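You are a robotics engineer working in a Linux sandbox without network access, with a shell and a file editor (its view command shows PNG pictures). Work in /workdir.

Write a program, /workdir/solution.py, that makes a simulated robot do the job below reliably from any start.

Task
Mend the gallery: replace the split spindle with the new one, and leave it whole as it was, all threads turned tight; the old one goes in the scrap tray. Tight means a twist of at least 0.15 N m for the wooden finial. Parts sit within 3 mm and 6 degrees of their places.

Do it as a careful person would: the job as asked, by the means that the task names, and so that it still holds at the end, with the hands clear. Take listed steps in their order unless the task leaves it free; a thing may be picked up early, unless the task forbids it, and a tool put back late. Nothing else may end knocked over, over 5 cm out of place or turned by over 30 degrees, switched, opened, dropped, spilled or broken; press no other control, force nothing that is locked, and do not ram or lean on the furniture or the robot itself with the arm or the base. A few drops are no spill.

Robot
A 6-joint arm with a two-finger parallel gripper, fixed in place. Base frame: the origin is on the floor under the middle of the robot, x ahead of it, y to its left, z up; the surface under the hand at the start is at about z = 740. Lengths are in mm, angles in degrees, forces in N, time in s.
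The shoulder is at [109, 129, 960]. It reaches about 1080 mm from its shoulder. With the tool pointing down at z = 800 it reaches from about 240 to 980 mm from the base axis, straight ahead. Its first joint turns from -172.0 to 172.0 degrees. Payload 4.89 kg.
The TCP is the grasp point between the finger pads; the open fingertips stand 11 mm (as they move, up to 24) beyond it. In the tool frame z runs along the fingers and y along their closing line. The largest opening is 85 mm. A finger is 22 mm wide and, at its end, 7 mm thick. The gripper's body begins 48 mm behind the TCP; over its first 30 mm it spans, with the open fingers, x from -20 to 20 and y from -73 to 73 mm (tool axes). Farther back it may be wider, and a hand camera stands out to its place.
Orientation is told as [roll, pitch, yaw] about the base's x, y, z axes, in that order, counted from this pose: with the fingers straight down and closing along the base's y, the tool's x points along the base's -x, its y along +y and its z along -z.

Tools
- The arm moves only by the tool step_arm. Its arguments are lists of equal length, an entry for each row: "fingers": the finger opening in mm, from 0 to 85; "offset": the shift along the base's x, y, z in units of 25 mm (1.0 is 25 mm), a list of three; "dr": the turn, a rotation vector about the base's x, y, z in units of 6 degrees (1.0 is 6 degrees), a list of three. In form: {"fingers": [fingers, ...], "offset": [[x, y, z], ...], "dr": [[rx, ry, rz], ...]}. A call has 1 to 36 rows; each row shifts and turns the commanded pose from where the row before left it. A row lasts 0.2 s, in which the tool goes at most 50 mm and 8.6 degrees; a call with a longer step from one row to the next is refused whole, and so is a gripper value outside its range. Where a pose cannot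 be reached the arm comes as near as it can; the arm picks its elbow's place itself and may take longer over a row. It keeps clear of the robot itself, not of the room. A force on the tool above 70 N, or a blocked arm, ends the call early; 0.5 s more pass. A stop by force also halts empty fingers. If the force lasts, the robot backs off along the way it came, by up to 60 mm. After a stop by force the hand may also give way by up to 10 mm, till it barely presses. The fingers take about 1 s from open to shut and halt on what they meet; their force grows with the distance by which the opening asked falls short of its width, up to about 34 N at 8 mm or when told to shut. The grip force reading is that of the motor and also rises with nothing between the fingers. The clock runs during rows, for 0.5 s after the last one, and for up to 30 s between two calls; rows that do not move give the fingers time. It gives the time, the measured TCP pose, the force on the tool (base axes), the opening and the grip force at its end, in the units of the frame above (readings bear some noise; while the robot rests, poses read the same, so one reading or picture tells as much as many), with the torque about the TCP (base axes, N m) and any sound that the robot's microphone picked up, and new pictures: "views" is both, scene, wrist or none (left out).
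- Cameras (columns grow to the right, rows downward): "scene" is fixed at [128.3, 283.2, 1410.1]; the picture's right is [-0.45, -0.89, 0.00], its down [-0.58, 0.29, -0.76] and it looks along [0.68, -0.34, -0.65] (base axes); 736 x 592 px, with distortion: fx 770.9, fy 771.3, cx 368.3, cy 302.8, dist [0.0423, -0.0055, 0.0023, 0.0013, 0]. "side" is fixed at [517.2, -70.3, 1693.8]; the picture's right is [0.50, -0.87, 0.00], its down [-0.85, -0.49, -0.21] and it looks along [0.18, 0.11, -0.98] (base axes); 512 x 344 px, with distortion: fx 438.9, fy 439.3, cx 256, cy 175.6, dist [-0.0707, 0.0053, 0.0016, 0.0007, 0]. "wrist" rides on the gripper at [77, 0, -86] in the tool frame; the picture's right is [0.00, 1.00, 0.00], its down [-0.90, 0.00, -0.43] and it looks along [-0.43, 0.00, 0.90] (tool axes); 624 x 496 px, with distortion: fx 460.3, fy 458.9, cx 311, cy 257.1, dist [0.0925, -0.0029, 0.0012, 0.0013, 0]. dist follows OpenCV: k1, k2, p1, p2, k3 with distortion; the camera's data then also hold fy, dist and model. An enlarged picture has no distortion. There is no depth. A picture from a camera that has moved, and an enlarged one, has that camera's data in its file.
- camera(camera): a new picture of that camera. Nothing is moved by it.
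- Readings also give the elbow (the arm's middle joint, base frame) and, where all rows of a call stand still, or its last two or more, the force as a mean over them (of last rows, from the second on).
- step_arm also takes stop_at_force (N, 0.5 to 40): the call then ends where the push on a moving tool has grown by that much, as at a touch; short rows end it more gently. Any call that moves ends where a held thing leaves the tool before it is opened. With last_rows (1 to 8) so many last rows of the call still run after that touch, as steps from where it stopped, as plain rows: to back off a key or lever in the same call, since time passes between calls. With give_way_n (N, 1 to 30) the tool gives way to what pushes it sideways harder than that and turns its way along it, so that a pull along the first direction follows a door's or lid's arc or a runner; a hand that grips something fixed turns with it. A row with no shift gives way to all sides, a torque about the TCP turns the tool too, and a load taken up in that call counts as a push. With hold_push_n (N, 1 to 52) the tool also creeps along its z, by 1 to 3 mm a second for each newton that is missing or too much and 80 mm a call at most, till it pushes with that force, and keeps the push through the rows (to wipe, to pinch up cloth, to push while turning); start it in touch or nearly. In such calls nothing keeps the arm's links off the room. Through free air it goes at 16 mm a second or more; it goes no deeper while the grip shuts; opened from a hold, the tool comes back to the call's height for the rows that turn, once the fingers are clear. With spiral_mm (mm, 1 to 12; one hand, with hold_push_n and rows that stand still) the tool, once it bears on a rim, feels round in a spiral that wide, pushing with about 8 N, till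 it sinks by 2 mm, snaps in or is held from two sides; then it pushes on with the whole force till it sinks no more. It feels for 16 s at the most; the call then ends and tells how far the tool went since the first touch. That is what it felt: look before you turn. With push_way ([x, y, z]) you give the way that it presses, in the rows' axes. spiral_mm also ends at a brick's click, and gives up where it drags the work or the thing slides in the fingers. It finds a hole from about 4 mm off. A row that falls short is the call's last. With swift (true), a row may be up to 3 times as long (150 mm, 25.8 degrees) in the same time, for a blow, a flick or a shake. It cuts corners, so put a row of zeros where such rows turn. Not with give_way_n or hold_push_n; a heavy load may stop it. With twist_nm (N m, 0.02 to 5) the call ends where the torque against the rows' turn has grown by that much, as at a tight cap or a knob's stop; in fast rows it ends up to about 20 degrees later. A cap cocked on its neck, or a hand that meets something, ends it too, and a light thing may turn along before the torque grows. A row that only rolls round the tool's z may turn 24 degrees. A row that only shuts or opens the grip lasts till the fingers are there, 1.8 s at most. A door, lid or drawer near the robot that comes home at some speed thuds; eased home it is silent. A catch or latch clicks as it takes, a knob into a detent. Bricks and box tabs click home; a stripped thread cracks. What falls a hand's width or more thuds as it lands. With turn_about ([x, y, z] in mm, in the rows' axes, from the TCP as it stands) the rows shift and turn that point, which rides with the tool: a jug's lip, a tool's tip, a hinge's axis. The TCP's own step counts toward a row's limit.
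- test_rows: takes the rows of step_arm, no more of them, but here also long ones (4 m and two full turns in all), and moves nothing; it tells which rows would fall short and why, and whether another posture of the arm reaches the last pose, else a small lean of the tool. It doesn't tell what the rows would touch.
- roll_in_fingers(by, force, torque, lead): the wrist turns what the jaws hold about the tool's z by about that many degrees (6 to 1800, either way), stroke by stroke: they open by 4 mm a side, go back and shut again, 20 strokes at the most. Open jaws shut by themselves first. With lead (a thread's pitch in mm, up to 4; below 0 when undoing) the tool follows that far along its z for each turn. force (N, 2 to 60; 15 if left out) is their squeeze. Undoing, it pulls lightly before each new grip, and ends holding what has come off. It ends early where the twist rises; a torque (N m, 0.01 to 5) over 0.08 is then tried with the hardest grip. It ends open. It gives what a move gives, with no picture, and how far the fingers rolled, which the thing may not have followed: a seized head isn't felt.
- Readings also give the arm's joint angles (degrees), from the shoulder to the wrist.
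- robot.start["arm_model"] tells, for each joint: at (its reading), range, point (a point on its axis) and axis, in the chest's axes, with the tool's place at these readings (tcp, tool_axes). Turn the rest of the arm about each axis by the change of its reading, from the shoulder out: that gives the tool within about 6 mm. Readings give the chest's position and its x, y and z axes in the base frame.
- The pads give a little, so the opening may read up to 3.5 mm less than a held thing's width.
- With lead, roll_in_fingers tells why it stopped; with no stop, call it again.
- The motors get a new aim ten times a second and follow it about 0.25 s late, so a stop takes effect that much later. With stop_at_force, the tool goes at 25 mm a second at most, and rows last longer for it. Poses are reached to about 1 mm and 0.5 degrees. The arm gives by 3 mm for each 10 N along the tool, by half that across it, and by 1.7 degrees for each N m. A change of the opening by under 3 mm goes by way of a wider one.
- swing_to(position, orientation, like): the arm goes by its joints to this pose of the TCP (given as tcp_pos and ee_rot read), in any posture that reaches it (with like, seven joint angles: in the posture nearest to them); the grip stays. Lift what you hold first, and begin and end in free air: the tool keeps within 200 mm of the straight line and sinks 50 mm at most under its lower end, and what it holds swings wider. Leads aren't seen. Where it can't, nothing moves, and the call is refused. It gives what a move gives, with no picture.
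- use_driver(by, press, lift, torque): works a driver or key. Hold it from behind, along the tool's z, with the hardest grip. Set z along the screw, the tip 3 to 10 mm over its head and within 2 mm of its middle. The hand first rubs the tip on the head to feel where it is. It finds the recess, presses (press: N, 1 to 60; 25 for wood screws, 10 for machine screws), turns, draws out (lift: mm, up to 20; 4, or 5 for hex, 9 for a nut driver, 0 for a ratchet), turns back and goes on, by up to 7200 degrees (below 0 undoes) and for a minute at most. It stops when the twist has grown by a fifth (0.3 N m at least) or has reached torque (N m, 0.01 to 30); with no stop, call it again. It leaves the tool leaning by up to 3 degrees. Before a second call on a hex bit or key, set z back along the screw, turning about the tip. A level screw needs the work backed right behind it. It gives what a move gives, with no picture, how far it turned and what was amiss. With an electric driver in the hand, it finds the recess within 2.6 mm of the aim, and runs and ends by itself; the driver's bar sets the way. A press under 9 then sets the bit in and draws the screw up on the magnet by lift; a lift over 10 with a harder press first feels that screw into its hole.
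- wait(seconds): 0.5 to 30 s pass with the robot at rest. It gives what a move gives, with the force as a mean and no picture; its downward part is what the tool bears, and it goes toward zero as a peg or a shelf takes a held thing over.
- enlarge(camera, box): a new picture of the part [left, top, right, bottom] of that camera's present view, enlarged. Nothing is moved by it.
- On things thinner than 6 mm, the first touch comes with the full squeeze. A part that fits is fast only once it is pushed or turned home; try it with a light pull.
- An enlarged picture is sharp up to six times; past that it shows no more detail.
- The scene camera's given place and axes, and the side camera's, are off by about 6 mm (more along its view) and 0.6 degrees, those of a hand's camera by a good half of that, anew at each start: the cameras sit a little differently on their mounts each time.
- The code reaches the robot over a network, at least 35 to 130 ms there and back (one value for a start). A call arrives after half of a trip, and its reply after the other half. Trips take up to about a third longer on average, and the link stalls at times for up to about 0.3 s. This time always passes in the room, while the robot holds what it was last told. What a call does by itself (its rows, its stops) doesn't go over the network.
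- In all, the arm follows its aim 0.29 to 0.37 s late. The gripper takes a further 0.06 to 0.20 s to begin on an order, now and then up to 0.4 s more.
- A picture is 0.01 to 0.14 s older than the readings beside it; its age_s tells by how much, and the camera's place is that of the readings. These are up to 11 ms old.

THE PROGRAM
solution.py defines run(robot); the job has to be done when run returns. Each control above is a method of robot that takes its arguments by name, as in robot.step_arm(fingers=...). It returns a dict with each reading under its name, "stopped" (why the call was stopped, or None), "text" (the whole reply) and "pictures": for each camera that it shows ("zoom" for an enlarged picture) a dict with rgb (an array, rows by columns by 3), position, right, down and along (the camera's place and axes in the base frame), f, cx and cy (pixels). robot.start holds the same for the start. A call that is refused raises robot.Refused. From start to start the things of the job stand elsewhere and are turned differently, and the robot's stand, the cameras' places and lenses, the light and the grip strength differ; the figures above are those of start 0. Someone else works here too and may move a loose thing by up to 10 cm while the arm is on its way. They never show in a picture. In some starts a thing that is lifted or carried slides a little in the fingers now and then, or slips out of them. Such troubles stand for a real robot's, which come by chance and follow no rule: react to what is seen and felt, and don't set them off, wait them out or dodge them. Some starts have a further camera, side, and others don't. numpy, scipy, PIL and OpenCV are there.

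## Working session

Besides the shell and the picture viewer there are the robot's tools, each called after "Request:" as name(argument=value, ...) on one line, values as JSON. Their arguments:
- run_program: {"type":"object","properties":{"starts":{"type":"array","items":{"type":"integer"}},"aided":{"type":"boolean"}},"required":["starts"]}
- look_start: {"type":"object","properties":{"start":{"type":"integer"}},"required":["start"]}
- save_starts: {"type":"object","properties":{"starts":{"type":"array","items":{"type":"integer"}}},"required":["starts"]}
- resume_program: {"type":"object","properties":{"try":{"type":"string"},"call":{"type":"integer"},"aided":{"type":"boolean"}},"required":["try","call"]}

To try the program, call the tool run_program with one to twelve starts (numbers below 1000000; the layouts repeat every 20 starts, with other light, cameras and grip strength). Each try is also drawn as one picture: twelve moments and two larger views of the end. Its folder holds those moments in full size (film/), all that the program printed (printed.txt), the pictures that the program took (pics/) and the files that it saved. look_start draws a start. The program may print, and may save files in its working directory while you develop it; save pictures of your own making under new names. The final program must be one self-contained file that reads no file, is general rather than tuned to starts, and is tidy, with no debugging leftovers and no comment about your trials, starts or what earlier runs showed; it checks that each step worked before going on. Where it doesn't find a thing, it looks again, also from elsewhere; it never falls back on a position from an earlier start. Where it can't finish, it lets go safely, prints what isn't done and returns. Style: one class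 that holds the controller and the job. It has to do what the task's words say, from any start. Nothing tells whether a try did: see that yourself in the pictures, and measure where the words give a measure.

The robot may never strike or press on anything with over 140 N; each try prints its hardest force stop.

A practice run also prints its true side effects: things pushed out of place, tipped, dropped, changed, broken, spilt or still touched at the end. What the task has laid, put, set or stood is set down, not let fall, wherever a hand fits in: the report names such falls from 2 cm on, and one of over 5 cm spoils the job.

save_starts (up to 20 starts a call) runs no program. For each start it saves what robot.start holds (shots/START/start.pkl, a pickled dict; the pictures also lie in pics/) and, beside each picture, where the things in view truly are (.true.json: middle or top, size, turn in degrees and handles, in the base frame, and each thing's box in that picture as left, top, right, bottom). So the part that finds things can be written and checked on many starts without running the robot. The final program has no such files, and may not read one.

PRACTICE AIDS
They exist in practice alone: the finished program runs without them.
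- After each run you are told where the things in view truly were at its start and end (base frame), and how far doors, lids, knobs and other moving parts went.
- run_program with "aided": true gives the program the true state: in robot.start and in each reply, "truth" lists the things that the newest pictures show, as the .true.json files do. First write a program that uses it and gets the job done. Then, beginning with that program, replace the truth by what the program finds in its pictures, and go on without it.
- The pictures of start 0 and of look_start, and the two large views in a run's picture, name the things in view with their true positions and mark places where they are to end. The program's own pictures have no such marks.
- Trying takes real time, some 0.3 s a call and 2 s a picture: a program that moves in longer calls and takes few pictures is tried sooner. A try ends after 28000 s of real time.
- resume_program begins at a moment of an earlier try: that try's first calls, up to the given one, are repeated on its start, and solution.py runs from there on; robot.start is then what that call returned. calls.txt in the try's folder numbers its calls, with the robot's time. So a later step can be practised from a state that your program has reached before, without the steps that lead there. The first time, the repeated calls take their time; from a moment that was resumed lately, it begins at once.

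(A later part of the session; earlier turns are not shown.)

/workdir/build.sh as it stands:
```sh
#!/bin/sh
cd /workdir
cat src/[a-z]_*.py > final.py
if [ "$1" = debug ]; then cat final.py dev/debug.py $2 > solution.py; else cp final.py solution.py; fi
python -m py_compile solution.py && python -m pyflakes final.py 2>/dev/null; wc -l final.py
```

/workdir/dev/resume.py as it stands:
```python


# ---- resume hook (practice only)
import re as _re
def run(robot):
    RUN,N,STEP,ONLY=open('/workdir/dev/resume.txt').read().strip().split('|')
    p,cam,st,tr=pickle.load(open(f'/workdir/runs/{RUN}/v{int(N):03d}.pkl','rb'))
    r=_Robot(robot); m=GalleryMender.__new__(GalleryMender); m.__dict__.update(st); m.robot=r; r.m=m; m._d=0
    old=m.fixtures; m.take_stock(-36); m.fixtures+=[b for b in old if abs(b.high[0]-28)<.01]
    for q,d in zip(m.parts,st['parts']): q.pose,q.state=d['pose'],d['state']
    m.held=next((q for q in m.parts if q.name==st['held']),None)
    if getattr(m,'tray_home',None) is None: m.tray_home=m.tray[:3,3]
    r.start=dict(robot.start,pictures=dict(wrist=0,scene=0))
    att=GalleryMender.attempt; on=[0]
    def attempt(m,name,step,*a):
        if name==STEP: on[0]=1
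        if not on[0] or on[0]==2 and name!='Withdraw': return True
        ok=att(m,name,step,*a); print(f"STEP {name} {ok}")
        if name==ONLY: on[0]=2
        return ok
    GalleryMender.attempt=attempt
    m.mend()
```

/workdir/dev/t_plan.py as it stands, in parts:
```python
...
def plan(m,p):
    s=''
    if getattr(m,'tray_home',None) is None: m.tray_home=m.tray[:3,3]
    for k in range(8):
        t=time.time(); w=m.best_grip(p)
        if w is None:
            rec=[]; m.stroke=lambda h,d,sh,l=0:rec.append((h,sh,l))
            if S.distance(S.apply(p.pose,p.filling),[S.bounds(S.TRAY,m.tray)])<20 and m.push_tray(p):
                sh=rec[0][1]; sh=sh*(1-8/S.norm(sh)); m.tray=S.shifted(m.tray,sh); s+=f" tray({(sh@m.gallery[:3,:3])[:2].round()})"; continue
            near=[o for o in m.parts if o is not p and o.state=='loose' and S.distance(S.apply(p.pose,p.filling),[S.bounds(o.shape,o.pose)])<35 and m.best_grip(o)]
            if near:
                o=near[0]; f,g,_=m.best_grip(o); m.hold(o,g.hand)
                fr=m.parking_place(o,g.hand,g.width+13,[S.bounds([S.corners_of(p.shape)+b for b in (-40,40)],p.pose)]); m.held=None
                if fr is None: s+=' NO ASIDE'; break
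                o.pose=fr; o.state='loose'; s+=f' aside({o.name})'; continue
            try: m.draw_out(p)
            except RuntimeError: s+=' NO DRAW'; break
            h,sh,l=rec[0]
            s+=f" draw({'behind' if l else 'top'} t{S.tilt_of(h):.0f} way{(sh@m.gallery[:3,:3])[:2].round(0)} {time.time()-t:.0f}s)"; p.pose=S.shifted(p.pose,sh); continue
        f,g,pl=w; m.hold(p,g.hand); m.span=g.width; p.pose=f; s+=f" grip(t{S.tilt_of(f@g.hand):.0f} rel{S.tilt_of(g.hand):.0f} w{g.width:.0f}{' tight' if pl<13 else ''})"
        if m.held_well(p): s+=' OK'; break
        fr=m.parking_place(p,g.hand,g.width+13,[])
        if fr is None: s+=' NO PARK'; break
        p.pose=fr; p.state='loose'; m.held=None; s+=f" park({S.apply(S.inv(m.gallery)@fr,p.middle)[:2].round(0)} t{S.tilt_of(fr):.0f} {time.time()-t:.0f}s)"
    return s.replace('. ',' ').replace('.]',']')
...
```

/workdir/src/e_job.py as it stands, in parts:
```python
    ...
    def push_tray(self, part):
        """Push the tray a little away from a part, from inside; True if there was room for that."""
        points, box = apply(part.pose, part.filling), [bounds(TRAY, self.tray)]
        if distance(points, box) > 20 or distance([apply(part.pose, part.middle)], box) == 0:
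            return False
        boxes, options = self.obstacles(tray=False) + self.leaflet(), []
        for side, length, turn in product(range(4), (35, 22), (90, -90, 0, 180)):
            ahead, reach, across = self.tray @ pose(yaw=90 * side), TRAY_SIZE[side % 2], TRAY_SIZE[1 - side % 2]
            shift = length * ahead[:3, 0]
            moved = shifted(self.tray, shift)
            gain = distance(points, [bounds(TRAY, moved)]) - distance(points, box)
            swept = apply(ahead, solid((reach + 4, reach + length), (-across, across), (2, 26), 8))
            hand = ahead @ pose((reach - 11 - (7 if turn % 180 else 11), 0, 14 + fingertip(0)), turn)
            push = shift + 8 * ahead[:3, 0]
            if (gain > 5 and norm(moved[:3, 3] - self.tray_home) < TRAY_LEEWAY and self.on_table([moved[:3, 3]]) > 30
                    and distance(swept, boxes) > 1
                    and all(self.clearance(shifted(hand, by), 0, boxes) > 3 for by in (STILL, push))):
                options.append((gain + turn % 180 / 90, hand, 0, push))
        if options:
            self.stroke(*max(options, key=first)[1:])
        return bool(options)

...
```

```bash
cd /workdir; cat > dev/g.sh <<'EOF'
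#!/bin/sh
grep -v -e 'fit share' -e 'measure\[' -e 'hole ' -e 'held truth' /workdir/runs/$1/log.txt | sed 's/ F=\[[^]]*\]//; s/\.\([] ]\)/\1/g; s/  */ /g; s/cpu=.*//; s/t=[0-9.]* //; s/RuntimeError//; s/np.float64//; s/, '"''"'//g' | cut -c1-${2:-150}
EOF
chmod +x dev/g.sh; dev/g.sh 023_start402 | head -40; sed -i 's/push = shift + 8 \* ahead/push = shift + 2 * ahead/' src/e_job.py; sed -i 's#sh\*(1-8/S.norm(sh))#sh*(1-2/S.norm(sh))#' dev/t_plan.py; ./build.sh debug dev/resume.py; echo '022_start409|311|take off the hand rail|take off the hand rail' > dev/resume.txt
```

```text
find_tray[] call=92 hand=[ -77.9 -134.7 190.2] y89.8 t0.1 o=85.2 r=True [ -79.2 -134.2 0 ] y5.0 t0.0 
locate['left finial'] call=102 hand=[ -87.4 -121 201.3] y90.3 t0.1 o=85.2 r= pose=[-68.6 -53 22.2] y-1.9 t112.2 loose 
 touch[25, 2, 1.5] call=106 hand=[ -73.8 -187.2 37.8] y5.3 t0.3 o=0.3 r=False 
make_room['left finial'] call=109 hand=[ -71.6 -228 77.1] y5.3 t0.3 o=0.3 r= 
find_tray[] call=114 hand=[ -75.4 -176.2 189 ] y89.9 t0.2 o=85.1 r=True [ -74.8 -176 0 ] y4.3 t0.0 
locate['left finial'] call=121 hand=[ -88.7 -123.7 199.4] y89.8 t0.1 o=85.1 r= pose=[-66.5 -50.8 12.3] y-160.1 t87.8 loose 
pick['left finial', 13.0] call=129 hand=[-85.6 -60 52.5] y93.0 t29.9 o=40.8 r= pose=[-66.4 -50.8 37.4] y98.4 t87.7 held 
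check_grip[] call=130 hand=[-85.6 -60 52.5] y93.0 t29.9 o=40.8 r= pose=[-66.4 -50.8 37.4] y98.4 t87.7 held 
 check_grip[] call=134 hand=[ 29.6 -168.9 67.8] y90.0 t0.2 o=40.8 r= pose=[ 50.2 -169.2 51.6] y26.6 t90.2 held 
 touch[55, 3] call=136 hand=[ 29.9 -168.4 29.2] y90.0 t0.3 o=40.8 r=True 
 let_go[] call=138 hand=[ 29.6 -168.6 72.9] y90.0 t0.3 o=54.0 r= 
park['left finial'] call=138 hand=[ 29.6 -168.6 72.9] y90.0 t0.3 o=54.0 r= 
find_tray[] call=141 hand=[ -75.1 -176.6 189.4] y90.0 t0.2 o=85.3 r=True [ -74.9 -176.2 0 ] y4.3 t0.0 
locate['left finial'] call=148 hand=[ 28.1 -236.8 200.4] y90.0 t0.1 o=85.3 r= pose=[ 50.2 -170 11.5] y178.0 t87.5 loose 
pick['left finial', 13.0] call=156 hand=[ 19.5 -171 50.8] y-179.1 t52.5 o=23.2 r= pose=[ 51.4 -170.7 35.9] y-175.2 t87.5 held 
check_grip[] call=157 hand=[ 19.5 -171 50.8] y-179.1 t52.5 o=23.2 r= pose=[ 51.4 -170.7 35.9] y-175.2 t87.5 held 
 check_grip[] call=161 hand=[-78.7 -83.8 72.1] y89.9 t35.0 o=23.2 r= pose=[-78.8 -70.4 39.5] y90.0 t0.2 held 
 touch[55, 3] call=163 hand=[-78.7 -83.9 33.5] y89.9 t35.0 o=23.2 r=True 
 let_go[] call=165 hand=[-79.3 -84.9 79.2] y89.9 t35.0 o=36.8 r= 
park['left finial'] call=165 hand=[-79.3 -84.9 79.2] y89.9 t35.0 o=36.8 r= 
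find_tray[] call=168 hand=[ -73.4 -177.8 189.8] y89.8 t0.2 o=85.5 r=True [ -74.6 -176.4 0 ] y4.3 t0.0 
locate['left finial'] call=175 hand=[ -76.8 -142.8 200.6] y89.8 t0.2 o=85.5 r= pose=[-79 -70.9 1 ] y89.8 t0.0 loose 
pick['left finial', 13.0] call=183 hand=[-78.1 -71.8 54.1] y90.3 t0.2 o=22.9 r= pose=[-78 -71 25.4] y90.3 t0.2 held 
check_grip[] call=184 hand=[-78.1 -71.8 54.1] y90.3 t0.2 o=22.9 r= pose=[-78 -71 25.4] y90.3 t0.2 held 
 check_grip[] call=187 hand=[-80.3 -81.5 68.5] y90.3 t0.2 o=22.9 r= pose=[-80.2 -80.7 39.8] y90.3 t0.2 held 
 touch[55, 3] call=189 hand=[-79.1 -81.6 29.8] y90.3 t0.2 o=22.9 r=True 
 let_go[] call=191 hand=[-81.1 -81.4 74.7] y89.8 t0.2 o=36.5 r= 
park['left finial'] call=191 hand=[-81.1 -81.4 74.7] y89.8 t0.2 o=36.5 r= 
STEP take off the left finial True
STEP Withdraw True
The gallery is mended.
1493 final.py
```

Request:
resume_program(try="022_start409", call=311, aided=true)

```text
start 409: the program ran to its end; ended at 617 s after 89 calls; force stops 0; side effects: none; picture: runs/024_start409/film.png
truly, at the start (base frame, mm): spindle middle [348.0, 605.0, 803.0], turned 0.0 degrees; spindle middle [260.0, 485.0, 794.0], turned 0.0 degrees; spindle middle [420.0, 605.0, 803.0], turned 0.0 degrees; spindle middle [456.0, 605.0, 803.0], turned 0.0 degrees; spindle middle [492.0, 605.0, 803.0], turned 0.0 degrees; gallery hand rail middle [420.0, 605.0, 848.0], turned 0.0 degrees; wooden finial middle [310.0, 605.0, 875.0], turned 0.0 degrees; wooden finial middle [530.0, 605.0, 875.0], turned 0.0 degrees; split spindle middle [384.0, 605.0, 803.0], turned 0.0 degrees; scrap tray top [422.0, 487.0, 744.0], turned 100.0 degrees
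truly, at the end (base frame, mm): spindle middle [348.0, 605.0, 803.0], turned 2.0 degrees; spindle middle [260.0, 485.0, 794.0], turned 0.0 degrees; spindle middle [420.0, 605.0, 803.0], turned 0.0 degrees; spindle middle [456.0, 605.0, 803.0], turned 0.0 degrees; spindle middle [492.0, 605.0, 803.0], turned 0.0 degrees; gallery hand rail middle [703.0, 474.0, 747.0], turned 0.0 degrees; wooden finial middle [540.0, 474.0, 760.0], turned 45.0 degrees; wooden finial middle [564.0, 528.0, 752.0], turned -18.0 degrees; split spindle middle [384.0, 605.0, 803.0], turned 0.0 degrees; scrap tray top [422.0, 487.0, 744.0], turned 100.0 degrees; scrap tray middle [422.0, 487.0, 753.0], turned 100.0 degrees
The gallery is mended.
```

```bash
cd /workdir; dev/g.sh 024_start409 | grep -E 'locate|pick|draw|make_room|STEP|!' | head -20; ./build.sh debug dev/inject.py
```

```text
locate['hand rail'] call=349 hand=[ 8.5 -39.4 193.9] y90.0 t0.1 o=85.3 r= pose=[11.1 34.7 3 ] y0.0 t0.0 loose 
 !draw_out['hand rail'] call=349 hand=[ 8.5 -39.4 193.9] y90.0 t0.1 o=85.3 ('there is no room to take the hand rail')
!make_room['hand rail'] call=349 hand=[ 8.5 -39.4 193.9] y90.0 t0.1 o=85.3 ('there is no room to take the hand rail')
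locate['hand rail'] call=361 hand=[ 8.6 -36.8 198.7] y90.0 t0.1 o=85.3 r= pose=[11.5 33.2 -0 ] y-0.0 t0.0 loose 
 !draw_out['hand rail'] call=361 hand=[ 8.6 -36.8 198.7] y90.0 t0.1 o=85.3 ('there is no room to take the hand rail')
!make_room['hand rail'] call=361 hand=[ 8.6 -36.8 198.7] y90.0 t0.1 o=85.3 ('there is no room to take the hand rail')
locate['hand rail'] call=373 hand=[ 11.3 -37.7 199.1] y89.9 t0.1 o=85.3 r= pose=[35.5 6.4 94.5] y0.9 t21.3 loose 
!pick['hand rail', 13.0] call=381 hand=[-22.5 -3.9 122.8] y0.8 t21.3 o=28.6 ("a move fell short: stopped in row 5: the force on the tool changed by as
STEP take off the hand rail True
STEP Withdraw True
1493 final.py
```

Request:
run_program(starts=[421,422,429,432,436,437,442,449], aided=true)

```text
start 421: the program ran to its end; ended at 1201 s after 778 calls; force stops 0; side effects: none; picture: runs/025_start421/film.png
truly, at the start (base frame, mm): spindle middle [198.0, 655.0, 803.0], turned 0.0 degrees; spindle middle [110.0, 535.0, 794.0], turned 0.0 degrees; spindle middle [270.0, 655.0, 803.0], turned 0.0 degrees; spindle middle [306.0, 655.0, 803.0], turned 0.0 degrees; spindle middle [342.0, 655.0, 803.0], turned 0.0 degrees; gallery hand rail middle [270.0, 655.0, 848.0], turned 0.0 degrees; wooden finial middle [160.0, 655.0, 875.0], turned 0.0 degrees; wooden finial middle [380.0, 655.0, 875.0], turned 0.0 degrees; split spindle middle [234.0, 655.0, 803.0], turned 0.0 degrees; scrap tray top [420.0, 569.0, 744.0], turned -86.0 degrees; scrap tray middle [420.0, 569.0, 753.0], turned -86.0 degrees
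truly, at the end (base frame, mm): spindle middle [198.0, 655.0, 803.0], turned 0.0 degrees; spindle middle [234.0, 655.0, 803.0], turned 105.0 degrees; spindle middle [270.0, 655.0, 803.0], turned 0.0 degrees; spindle middle [306.0, 655.0, 803.0], turned 0.0 degrees; spindle middle [342.0, 655.0, 803.0], turned 0.0 degrees; gallery hand rail middle [271.0, 655.0, 848.0], turned 0.0 degrees; wooden finial middle [160.0, 655.0, 875.0], turned 58.0 degrees; wooden finial middle [380.0, 655.0, 875.0], turned -91.0 degrees; split spindle middle [420.0, 571.0, 751.0], turned -87.0 degrees; scrap tray top [420.0, 569.0, 744.0], turned -86.0 degrees; scrap tray middle [420.0, 569.0, 753.0], turned -86.0 degrees; gallery leaflet middle [437.0, 867.0, 873.0], turned -14.0 degrees
The gallery is mended.

start 422: the program ran to its end; ended at 272 s after 179 calls; force stops 0; side effects: none; picture: runs/025_start422/film.png
truly, at the start (base frame, mm): spindle middle [298.0, 605.0, 803.0], turned 0.0 degrees; spindle middle [210.0, 485.0, 794.0], turned 0.0 degrees; spindle middle [370.0, 605.0, 803.0], turned 0.0 degrees; spindle middle [406.0, 605.0, 803.0], turned 0.0 degrees; spindle middle [442.0, 605.0, 803.0], turned 0.0 degrees; gallery hand rail middle [370.0, 605.0, 848.0], turned 0.0 degrees; wooden finial middle [260.0, 605.0, 875.0], turned 0.0 degrees; wooden finial middle [480.0, 605.0, 875.0], turned 0.0 degrees; split spindle middle [334.0, 605.0, 803.0], turned 0.0 degrees; scrap tray top [291.0, 471.0, 744.0], turned 5.0 degrees; scrap tray middle [291.0, 471.0, 753.0], turned 5.0 degrees
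truly, at the end (base frame, mm): spindle middle [298.0, 605.0, 803.0], turned 0.0 degrees; spindle middle [210.0, 485.0, 794.0], turned 0.0 degrees; spindle middle [370.0, 605.0, 803.0], turned 0.0 degrees; spindle middle [406.0, 605.0, 803.0], turned 0.0 degrees; spindle middle [442.0, 605.0, 803.0], turned 0.0 degrees; gallery hand rail middle [370.0, 605.0, 848.0], turned 0.0 degrees; wooden finial middle [270.0, 540.0, 752.0], turned -177.0 degrees; wooden finial middle [480.0, 605.0, 875.0], turned 0.0 degrees; split spindle middle [334.0, 605.0, 803.0], turned 0.0 degrees; scrap tray top [296.0, 437.0, 744.0], turned 4.0 degrees; scrap tray middle [296.0, 437.0, 753.0], turned 4.0 degrees
Not done: take off the left finial; take off the right finial; take off the hand rail; take out the split spindle; set the new spindle in; put the hand rail back; screw on the left finial; screw on the right finial; have the split spindle in the tray

start 429: the program ran to its end; ended at 1082 s after 683 calls; force stops 0; side effects: none; picture: runs/025_start429/film.png
truly, at the start (base frame, mm): spindle middle [348.0, 605.0, 803.0], turned 0.0 degrees; spindle middle [260.0, 485.0, 794.0], turned 0.0 degrees; spindle middle [420.0, 605.0, 803.0], turned 0.0 degrees; spindle middle [456.0, 605.0, 803.0], turned 0.0 degrees; spindle middle [492.0, 605.0, 803.0], turned 0.0 degrees; gallery hand rail middle [420.0, 605.0, 848.0], turned 0.0 degrees; wooden finial middle [310.0, 605.0, 875.0], turned 0.0 degrees; wooden finial middle [530.0, 605.0, 875.0], turned 0.0 degrees; split spindle middle [384.0, 605.0, 803.0], turned 0.0 degrees; scrap tray top [422.0, 487.0, 744.0], turned 100.0 degrees
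truly, at the end (base frame, mm): spindle middle [348.0, 605.0, 803.0], turned 0.0 degrees; spindle middle [384.0, 605.0, 803.0], turned -15.0 degrees; spindle middle [420.0, 605.0, 803.0], turned 0.0 degrees; spindle middle [456.0, 605.0, 803.0], turned 0.0 degrees; spindle middle [492.0, 605.0, 803.0], turned 0.0 degrees; gallery hand rail middle [420.0, 605.0, 848.0], turned 0.0 degrees; wooden finial middle [310.0, 605.0, 875.0], turned 143.0 degrees; wooden finial middle [530.0, 605.0, 875.0], turned -150.0 degrees; split spindle middle [420.0, 476.0, 751.0], turned 111.0 degrees; scrap tray top [421.0, 487.0, 744.0], turned 100.0 degrees; scrap tray middle [421.0, 487.0, 753.0], turned 100.0 degrees
The gallery is mended.

start 432: the program ran to its end; ended at 373 s after 263 calls; force stops 0; side effects: ga finial0 on the floor; picture: runs/025_start432/film.png
truly, at the start (base frame, mm): spindle middle [505.0, -348.0, 803.0], turned -90.0 degrees; spindle middle [385.0, -260.0, 794.0], turned -90.0 degrees; spindle middle [505.0, -420.0, 803.0], turned -90.0 degrees; spindle middle [505.0, -456.0, 803.0], turned -90.0 degrees; spindle middle [505.0, -492.0, 803.0], turned -90.0 degrees; gallery hand rail middle [505.0, -420.0, 848.0], turned -90.0 degrees; wooden finial middle [505.0, -310.0, 875.0], turned -90.0 degrees; wooden finial middle [505.0, -530.0, 875.0], turned -90.0 degrees; split spindle middle [505.0, -384.0, 803.0], turned -90.0 degrees; scrap tray top [393.0, -477.0, 744.0], turned -14.0 degrees; scrap tray middle [393.0, -477.0, 753.0], turned -14.0 degrees; gallery leaflet middle [726.0, -543.0, 873.0], turned -94.0 degrees
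truly, at the end (base frame, mm): spindle middle [505.0, -348.0, 803.0], turned -90.0 degrees; spindle middle [385.0, -260.0, 794.0], turned -90.0 degrees; spindle middle [505.0, -420.0, 803.0], turned -90.0 degrees; spindle middle [505.0, -456.0, 803.0], turned -90.0 degrees; spindle middle [505.0, -492.0, 803.0], turned -90.0 degrees; gallery hand rail middle [505.0, -420.0, 848.0], turned -90.0 degrees; wooden finial middle [144.0, -294.0, 12.0], turned 83.0 degrees; wooden finial middle [505.0, -530.0, 875.0], turned -90.0 degrees; split spindle middle [505.0, -384.0, 803.0], turned -90.0 degrees; scrap tray top [393.0, -477.0, 744.0], turned -14.0 degrees; scrap tray middle [393.0, -477.0, 753.0], turned -14.0 degrees; gallery leaflet middle [726.0, -543.0, 873.0], turned -94.0 degrees
Not done: take off the left finial; take off the right finial; take off the hand rail; take out the split spindle; set the new spindle in; put the hand rail back; screw on the left finial; screw on the right finial; have the split spindle in the tray

start 436: the program ran to its end; ended at 1477 s after 907 calls; force stops 0; side effects: ga split was dropped, not set down; picture: runs/025_start436/film.png
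truly, at the start (base frame, mm): spindle middle [605.0, -198.0, 803.0], turned -90.0 degrees; spindle middle [485.0, -110.0, 794.0], turned -90.0 degrees; spindle middle [605.0, -270.0, 803.0], turned -90.0 degrees; spindle middle [605.0, -306.0, 803.0], turned -90.0 degrees; spindle middle [605.0, -342.0, 803.0], turned -90.0 degrees; gallery hand rail middle [605.0, -270.0, 848.0], turned -90.0 degrees; wooden finial middle [605.0, -160.0, 875.0], turned -90.0 degrees; wooden finial middle [605.0, -380.0, 875.0], turned -90.0 degrees; split spindle middle [605.0, -234.0, 803.0], turned -90.0 degrees; scrap tray top [509.0, -409.0, 744.0], turned 3.0 degrees; scrap tray middle [509.0, -409.0, 753.0], turned 3.0 degrees
truly, at the end (base frame, mm): spindle middle [605.0, -198.0, 803.0], turned -90.0 degrees; spindle middle [751.0, -255.0, 747.0], turned 173.0 degrees; spindle middle [607.0, -272.0, 803.0], turned -90.0 degrees; spindle middle [605.0, -306.0, 803.0], turned -90.0 degrees; spindle middle [605.0, -342.0, 803.0], turned -90.0 degrees; gallery hand rail middle [526.0, -629.0, 747.0], turned -90.0 degrees; wooden finial middle [435.0, -160.0, 760.0], turned -138.0 degrees; wooden finial middle [435.0, -400.0, 760.0], turned 88.0 degrees; split spindle middle [476.0, -175.0, 747.0], turned 162.0 degrees; scrap tray top [506.0, -409.0, 744.0], turned 5.0 degrees; scrap tray middle [506.0, -409.0, 753.0], turned 5.0 degrees; gallery leaflet middle [838.0, -395.0, 873.0], turned -97.0 degrees
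Not done: set the new spindle in; put the hand rail back; screw on the left finial; screw on the right finial; have the split spindle in the tray

start 437: the program ran to its end; ended at 1384 s after 866 calls; force stops 0; side effects: none; picture: runs/025_start437/film.png
truly, at the start (base frame, mm): spindle middle [248.0, 605.0, 803.0], turned 0.0 degrees; spindle middle [160.0, 485.0, 794.0], turned 0.0 degrees; spindle middle [320.0, 605.0, 803.0], turned 0.0 degrees; spindle middle [356.0, 605.0, 803.0], turned 0.0 degrees; spindle middle [392.0, 605.0, 803.0], turned 0.0 degrees; gallery hand rail middle [320.0, 605.0, 848.0], turned 0.0 degrees; wooden finial middle [210.0, 605.0, 875.0], turned 0.0 degrees; wooden finial middle [430.0, 605.0, 875.0], turned 0.0 degrees; split spindle middle [284.0, 605.0, 803.0], turned 0.0 degrees; scrap tray top [288.0, 448.0, 744.0], turned -83.0 degrees; scrap tray middle [288.0, 448.0, 753.0], turned -83.0 degrees
truly, at the end (base frame, mm): spindle middle [248.0, 605.0, 803.0], turned 0.0 degrees; spindle middle [284.0, 605.0, 803.0], turned 105.0 degrees; spindle middle [320.0, 605.0, 803.0], turned 0.0 degrees; spindle middle [356.0, 605.0, 803.0], turned 0.0 degrees; spindle middle [392.0, 605.0, 803.0], turned 0.0 degrees; gallery hand rail middle [321.0, 605.0, 848.0], turned 0.0 degrees; wooden finial middle [210.0, 605.0, 875.0], turned 167.0 degrees; wooden finial middle [430.0, 605.0, 875.0], turned 5.0 degrees; split spindle middle [290.0, 425.0, 751.0], turned -71.0 degrees; scrap tray top [292.0, 426.0, 744.0], turned -84.0 degrees; scrap tray middle [292.0, 426.0, 753.0], turned -84.0 degrees
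The gallery is mended.

start 442: the program ran to its end; ended at 1425 s after 840 calls; force stops 0; side effects: none; picture: runs/025_start442/film.png
truly, at the start (base frame, mm): spindle middle [298.0, 605.0, 803.0], turned 0.0 degrees; spindle middle [210.0, 485.0, 794.0], turned 0.0 degrees; spindle middle [370.0, 605.0, 803.0], turned 0.0 degrees; spindle middle [406.0, 605.0, 803.0], turned 0.0 degrees; spindle middle [442.0, 605.0, 803.0], turned 0.0 degrees; gallery hand rail middle [370.0, 605.0, 848.0], turned 0.0 degrees; wooden finial middle [260.0, 605.0, 875.0], turned 0.0 degrees; wooden finial middle [480.0, 605.0, 875.0], turned 0.0 degrees; split spindle middle [334.0, 605.0, 803.0], turned 0.0 degrees; scrap tray top [291.0, 471.0, 744.0], turned 5.0 degrees
truly, at the end (base frame, mm): spindle middle [298.0, 605.0, 803.0], turned 0.0 degrees; spindle middle [334.0, 605.0, 803.0], turned 45.0 degrees; spindle middle [370.0, 605.0, 803.0], turned 0.0 degrees; spindle middle [406.0, 605.0, 803.0], turned 0.0 degrees; spindle middle [442.0, 605.0, 803.0], turned -15.0 degrees; gallery hand rail middle [370.0, 605.0, 848.0], turned 180.0 degrees; wooden finial middle [260.0, 605.0, 875.0], turned 9.0 degrees; wooden finial middle [480.0, 605.0, 875.0], turned -85.0 degrees; split spindle middle [290.0, 457.0, 751.0], turned -178.0 degrees; scrap tray top [292.0, 460.0, 744.0], turned 1.0 degrees; scrap tray middle [292.0, 460.0, 753.0], turned 1.0 degrees
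The gallery is mended.

start 449: the program ran to its end; ended at 946 s after 620 calls; force stops 0; side effects: ga spindle1 on the floor; picture: runs/025_start449/film.png
truly, at the start (base frame, mm): spindle middle [348.0, 605.0, 803.0], turned 0.0 degrees; spindle middle [260.0, 485.0, 794.0], turned 0.0 degrees; spindle middle [420.0, 605.0, 803.0], turned 0.0 degrees; spindle middle [456.0, 605.0, 803.0], turned 0.0 degrees; spindle middle [492.0, 605.0, 803.0], turned 0.0 degrees; gallery hand rail middle [420.0, 605.0, 848.0], turned 0.0 degrees; wooden finial middle [310.0, 605.0, 875.0], turned 0.0 degrees; wooden finial middle [530.0, 605.0, 875.0], turned 0.0 degrees; split spindle middle [384.0, 605.0, 803.0], turned 0.0 degrees; scrap tray top [422.0, 487.0, 744.0], turned 100.0 degrees; scrap tray middle [422.0, 487.0, 753.0], turned 100.0 degrees
truly, at the end (base frame, mm): spindle middle [348.0, 605.0, 803.0], turned 0.0 degrees; spindle middle [102.0, 556.0, 7.0], turned -44.0 degrees; spindle middle [420.0, 605.0, 803.0], turned 0.0 degrees; spindle middle [456.0, 605.0, 803.0], turned 0.0 degrees; spindle middle [492.0, 605.0, 803.0], turned 0.0 degrees; gallery hand rail middle [640.0, 524.0, 747.0], turned 0.0 degrees; wooden finial middle [310.0, 435.0, 760.0], turned 89.0 degrees; wooden finial middle [540.0, 475.0, 760.0], turned -6.0 degrees; split spindle middle [422.0, 485.0, 751.0], turned -81.0 degrees; scrap tray top [422.0, 487.0, 744.0], turned 100.0 degrees; scrap tray middle [422.0, 487.0, 753.0], turned 100.0 degrees
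Not done: set the new spindle in; put the hand rail back; screw on the left finial; screw on the right finial; have the split spindle in the tray
```

```bash
cd /workdir; dev/g.sh 025_start422 | awk '/INJECT/,/END/' | grep -v -e find_tray -e make_room | head -14; echo; dev/g.sh 025_start436 175 | awk '/INJECT lay/,/END/' | grep -E 'INJECT|LANDED|^[a-zA-Z][a-z ]*: |STEP|pick|draw_out|locate|let_go' | uniq | head -60; grep -h INJECT runs/025_start432/log.txt runs/025_start449/log.txt | sed -n '1p;$p'
```

```text
INJECT take off the left finial at part [-89 -24.6 144.1] y-173.8 t0.1
!park['left finial'] call=83 hand=[-86.7 -29.9 173.8] y178.2 t0.3 o=33.2 ('the left finial slipped from the fingers')
take off the left finial: the left finial slipped from the fingers
locate['left finial'] call=95 hand=[-110.2 -67.4 201.6] y90.0 t0.3 o=85.0 r= pose=[-104.9 -40 8.7] y-107.2 t37.7 loose 
LANDED left finial calls 88-95 truth ['[-105 -53 24] tilt37 yaw-156', '[110 0 134] tilt0 yaw-0'] found loose mid [-105 -53 25] t38
 touch[25, 2, 1.5] call=99 hand=[ -75.2 -186.1 37.1] y5.1 t0.1 o=0.1 r=False 
locate['left finial'] call=114 hand=[-106.4 -121.7 201.2] y89.9 t0.3 o=85.3 r= pose=[-102.2 -43.9 11.9] y4.5 t90.0 loose 
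!pick['left finial', 13.0] call=120 hand=[-102 -61.5 30.4] y93.4 t0.3 o=36.9 ("a move fell short: stopped in row 6: the force on the tool changed by a
take off the left finial: a move fell short: stopped in row 6: the force on the tool changed by as much as was asked; the commanded pose now lies on t
locate['left finial'] call=132 hand=[-102.5 -134.1 198.5] y89.7 t0.1 o=85.0 r= pose=[-102.2 -44 12.3] y173.5 t90.2 loose 
!pick['left finial', 13.0] call=138 hand=[-101.1 -63.4 30.5] y93.1 t0.2 o=36.4 ("a move fell short: stopped in row 6: the force on the tool changed by
take off the left finial: a move fell short: stopped in row 6: the force on the tool changed by as much as was asked; the commanded pose now lies on t
locate['left finial'] call=150 hand=[-100.8 -136.7 201.1] y90.1 t0.1 o=85.3 r= pose=[-102.1 -44.1 12.5] y-169.0 t89.8 loose 
!pick['left finial', 13.0] call=156 hand=[-100.4 -62.3 30.7] y93.1 t0.1 o=36.9 ("a move fell short: stopped in row 5: the force on the tool changed by

INJECT lay the split spindle in the tray at part [-18.7 -22.4 119.8] y8.1 t9.3
lay the split spindle in the tray: the split spindle slipped from the fingers
 !locate['split spindle'] call=714 hand=[ 299.1 -131 290.8] y90.2 t0.1 o=85.3 ('the split spindle is not to be seen')
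LANDED split spindle calls 683-714 truth ['[ -95 -129 7] tilt91 yaw-108'] found lost mid [ -5 -26 164] t14
lay the split spindle in the tray: the split spindle is not to be seen
 !locate['split spindle'] call=741 hand=[ 300.2 -130.1 290 ] y90.3 t0.1 o=85.3 ('the split spindle is not to be seen')
LANDED split spindle calls 718-741 truth ['[ -95 -129 7] tilt91 yaw-108'] found lost mid [ -5 -26 164] t14
lay the split spindle in the tray: the split spindle is not to be seen
 !locate['split spindle'] call=776 hand=[ 301.4 -131.3 290 ] y90.1 t0.1 o=85.3 ('the split spindle is not to be seen')
LANDED split spindle calls 745-776 truth ['[ -95 -129 7] tilt91 yaw-108'] found lost mid [ -5 -26 164] t14
lay the split spindle in the tray: the split spindle is not to be seen
 !locate['split spindle'] call=803 hand=[ 300.9 -130.1 289.5] y90.0 t0.3 o=85.3 ('the split spindle is not to be seen')
LANDED split spindle calls 780-803 truth ['[ -95 -129 7] tilt91 yaw-108'] found lost mid [ -5 -26 164] t14
lay the split spindle in the tray: the split spindle is not to be seen
STEP lay the split spindle in the tray FAILED
STEP take out the split spindle ok
 locate['new spindle'] call=814 hand=[ -41.7 -210.8 199.6] y90.0 t0.1 o=85.3 r= pose=[ -80.5 -202.4 7.2] y158.0 t91.3 loose 
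 pick['new spindle', 13.0] call=822 hand=[ 5.2 -190.1 40.6] y8.3 t56.3 o=12.9 r= pose=[ -80.4 -202.4 24.8] y-174.2 t91.3 held 
INJECT set the new spindle in at part [ -79.6 -202.3 125.3] y-172.5 t91.3
set the new spindle in: the new spindle slipped from the fingers
 locate['new spindle'] call=840 hand=[ -21.3 -265.2 199.2] y90.0 t0.2 o=85.0 r= pose=[ -67.8 -199.6 7.5] y175.7 t91.2 loose 
LANDED new spindle calls 830-840 truth ['[ -22 -195 7] tilt91 yaw97', '[ 2 2 63] tilt4 yaw-0', '[139 -99 13] tilt0 yaw95', '[125 233 133] tilt0 yaw-7'] found loose mid [ -22 -
 pick['new spindle', 13.0] call=848 hand=[ 15.3 -190.8 43.2] y5.3 t46.3 o=12.3 r= pose=[ -68.5 -198.8 25.3] y-168.5 t91.3 held 
 let_go[] call=864 hand=[-29.6 -28.2 149.2] y90.9 t40.8 o=26.4 r= 
set the new spindle in: the new spindle doesn't sit in its place
 locate['new spindle'] call=879 hand=[-35.7 -69.7 200.5] y89.7 t0.2 o=85.0 r= pose=[-59.9 152.1 6.8] y-130.4 t90.9 loose 
LANDED new spindle calls 872-879 truth ['[-15 146 7] tilt91 yaw-97', '[ 2 2 63] tilt4 yaw-0', '[139 -99 13] tilt0 yaw95', '[125 233 133] tilt0 yaw-7'] found loose mid [-14 146
 !draw_out['new spindle'] call=879 hand=[-35.7 -69.7 200.5] y89.7 t0.2 o=85.0 ('there is no room to take the new spindle')
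set the new spindle in: there is no room to take the new spindle
 locate['new spindle'] call=890 hand=[-15 77.2 199.1] y90.1 t0.1 o=85.0 r= pose=[-60.2 152.1 6.5] y-123.6 t90.9 loose 
 !draw_out['new spindle'] call=890 hand=[-15 77.2 199.1] y90.1 t0.1 o=85.0 ('there is no room to take the new spindle')
set the new spindle in: there is no room to take the new spindle
 locate['new spindle'] call=902 hand=[-13.9 75.7 199 ] y90.1 t0.0 o=85.0 r= pose=[-60 152 6.4] y-87.2 t89.8 loose 
 !draw_out['new spindle'] call=902 hand=[-13.9 75.7 199 ] y90.1 t0.0 o=85.0 ('there is no room to take the new spindle')
set the new spindle in: there is no room to take the new spindle
STEP set the new spindle in FAILED
STEP Withdraw ok
Not done: set the new spindle in; put the hand rail back; screw on the left finial; screw on the right finial; have the split spindle in the tray
INJECT take off the left finial at part [-96.5 -61.2 143.8] y153.4 t0.1
INJECT set the new spindle in at part [-139.7  -98.8  130. ] y89.8 t0.0
```

```bash
cd /workdir; ls; wc -l src/*.py; cat build.sh; ls runs | tail -20
```

```text
__pycache__
build.sh
dev
final.py
m.png
m_scene_0.png
m_scene_12.png
m_scene_18.png
m_scene_6.png
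m_wrist_0.png
m_wrist_12.png
m_wrist_18.png
m_wrist_6.png
ov.py
pics
runs
shots
solution.py
src
start0
   93 src/a_geometry.py
  225 src/b_model.py
  319 src/c_vision.py
  216 src/d_motion.py
  640 src/e_job.py
 1493 total
#!/bin/sh
cd /workdir
cat src/[a-z]_*.py > final.py
if [ "$1" = debug ]; then cat final.py dev/debug.py $2 > solution.py; else cp final.py solution.py; fi
python -m py_compile solution.py && python -m pyflakes final.py 2>/dev/null; wc -l final.py
021_start317
021_start318
022_start400
022_start401
022_start402
022_start403
022_start409
022_start412
022_start416
022_start417
023_start402
024_start409
025_start421
025_start422
025_start429
025_start432
025_start436
025_start437
025_start442
025_start449
```

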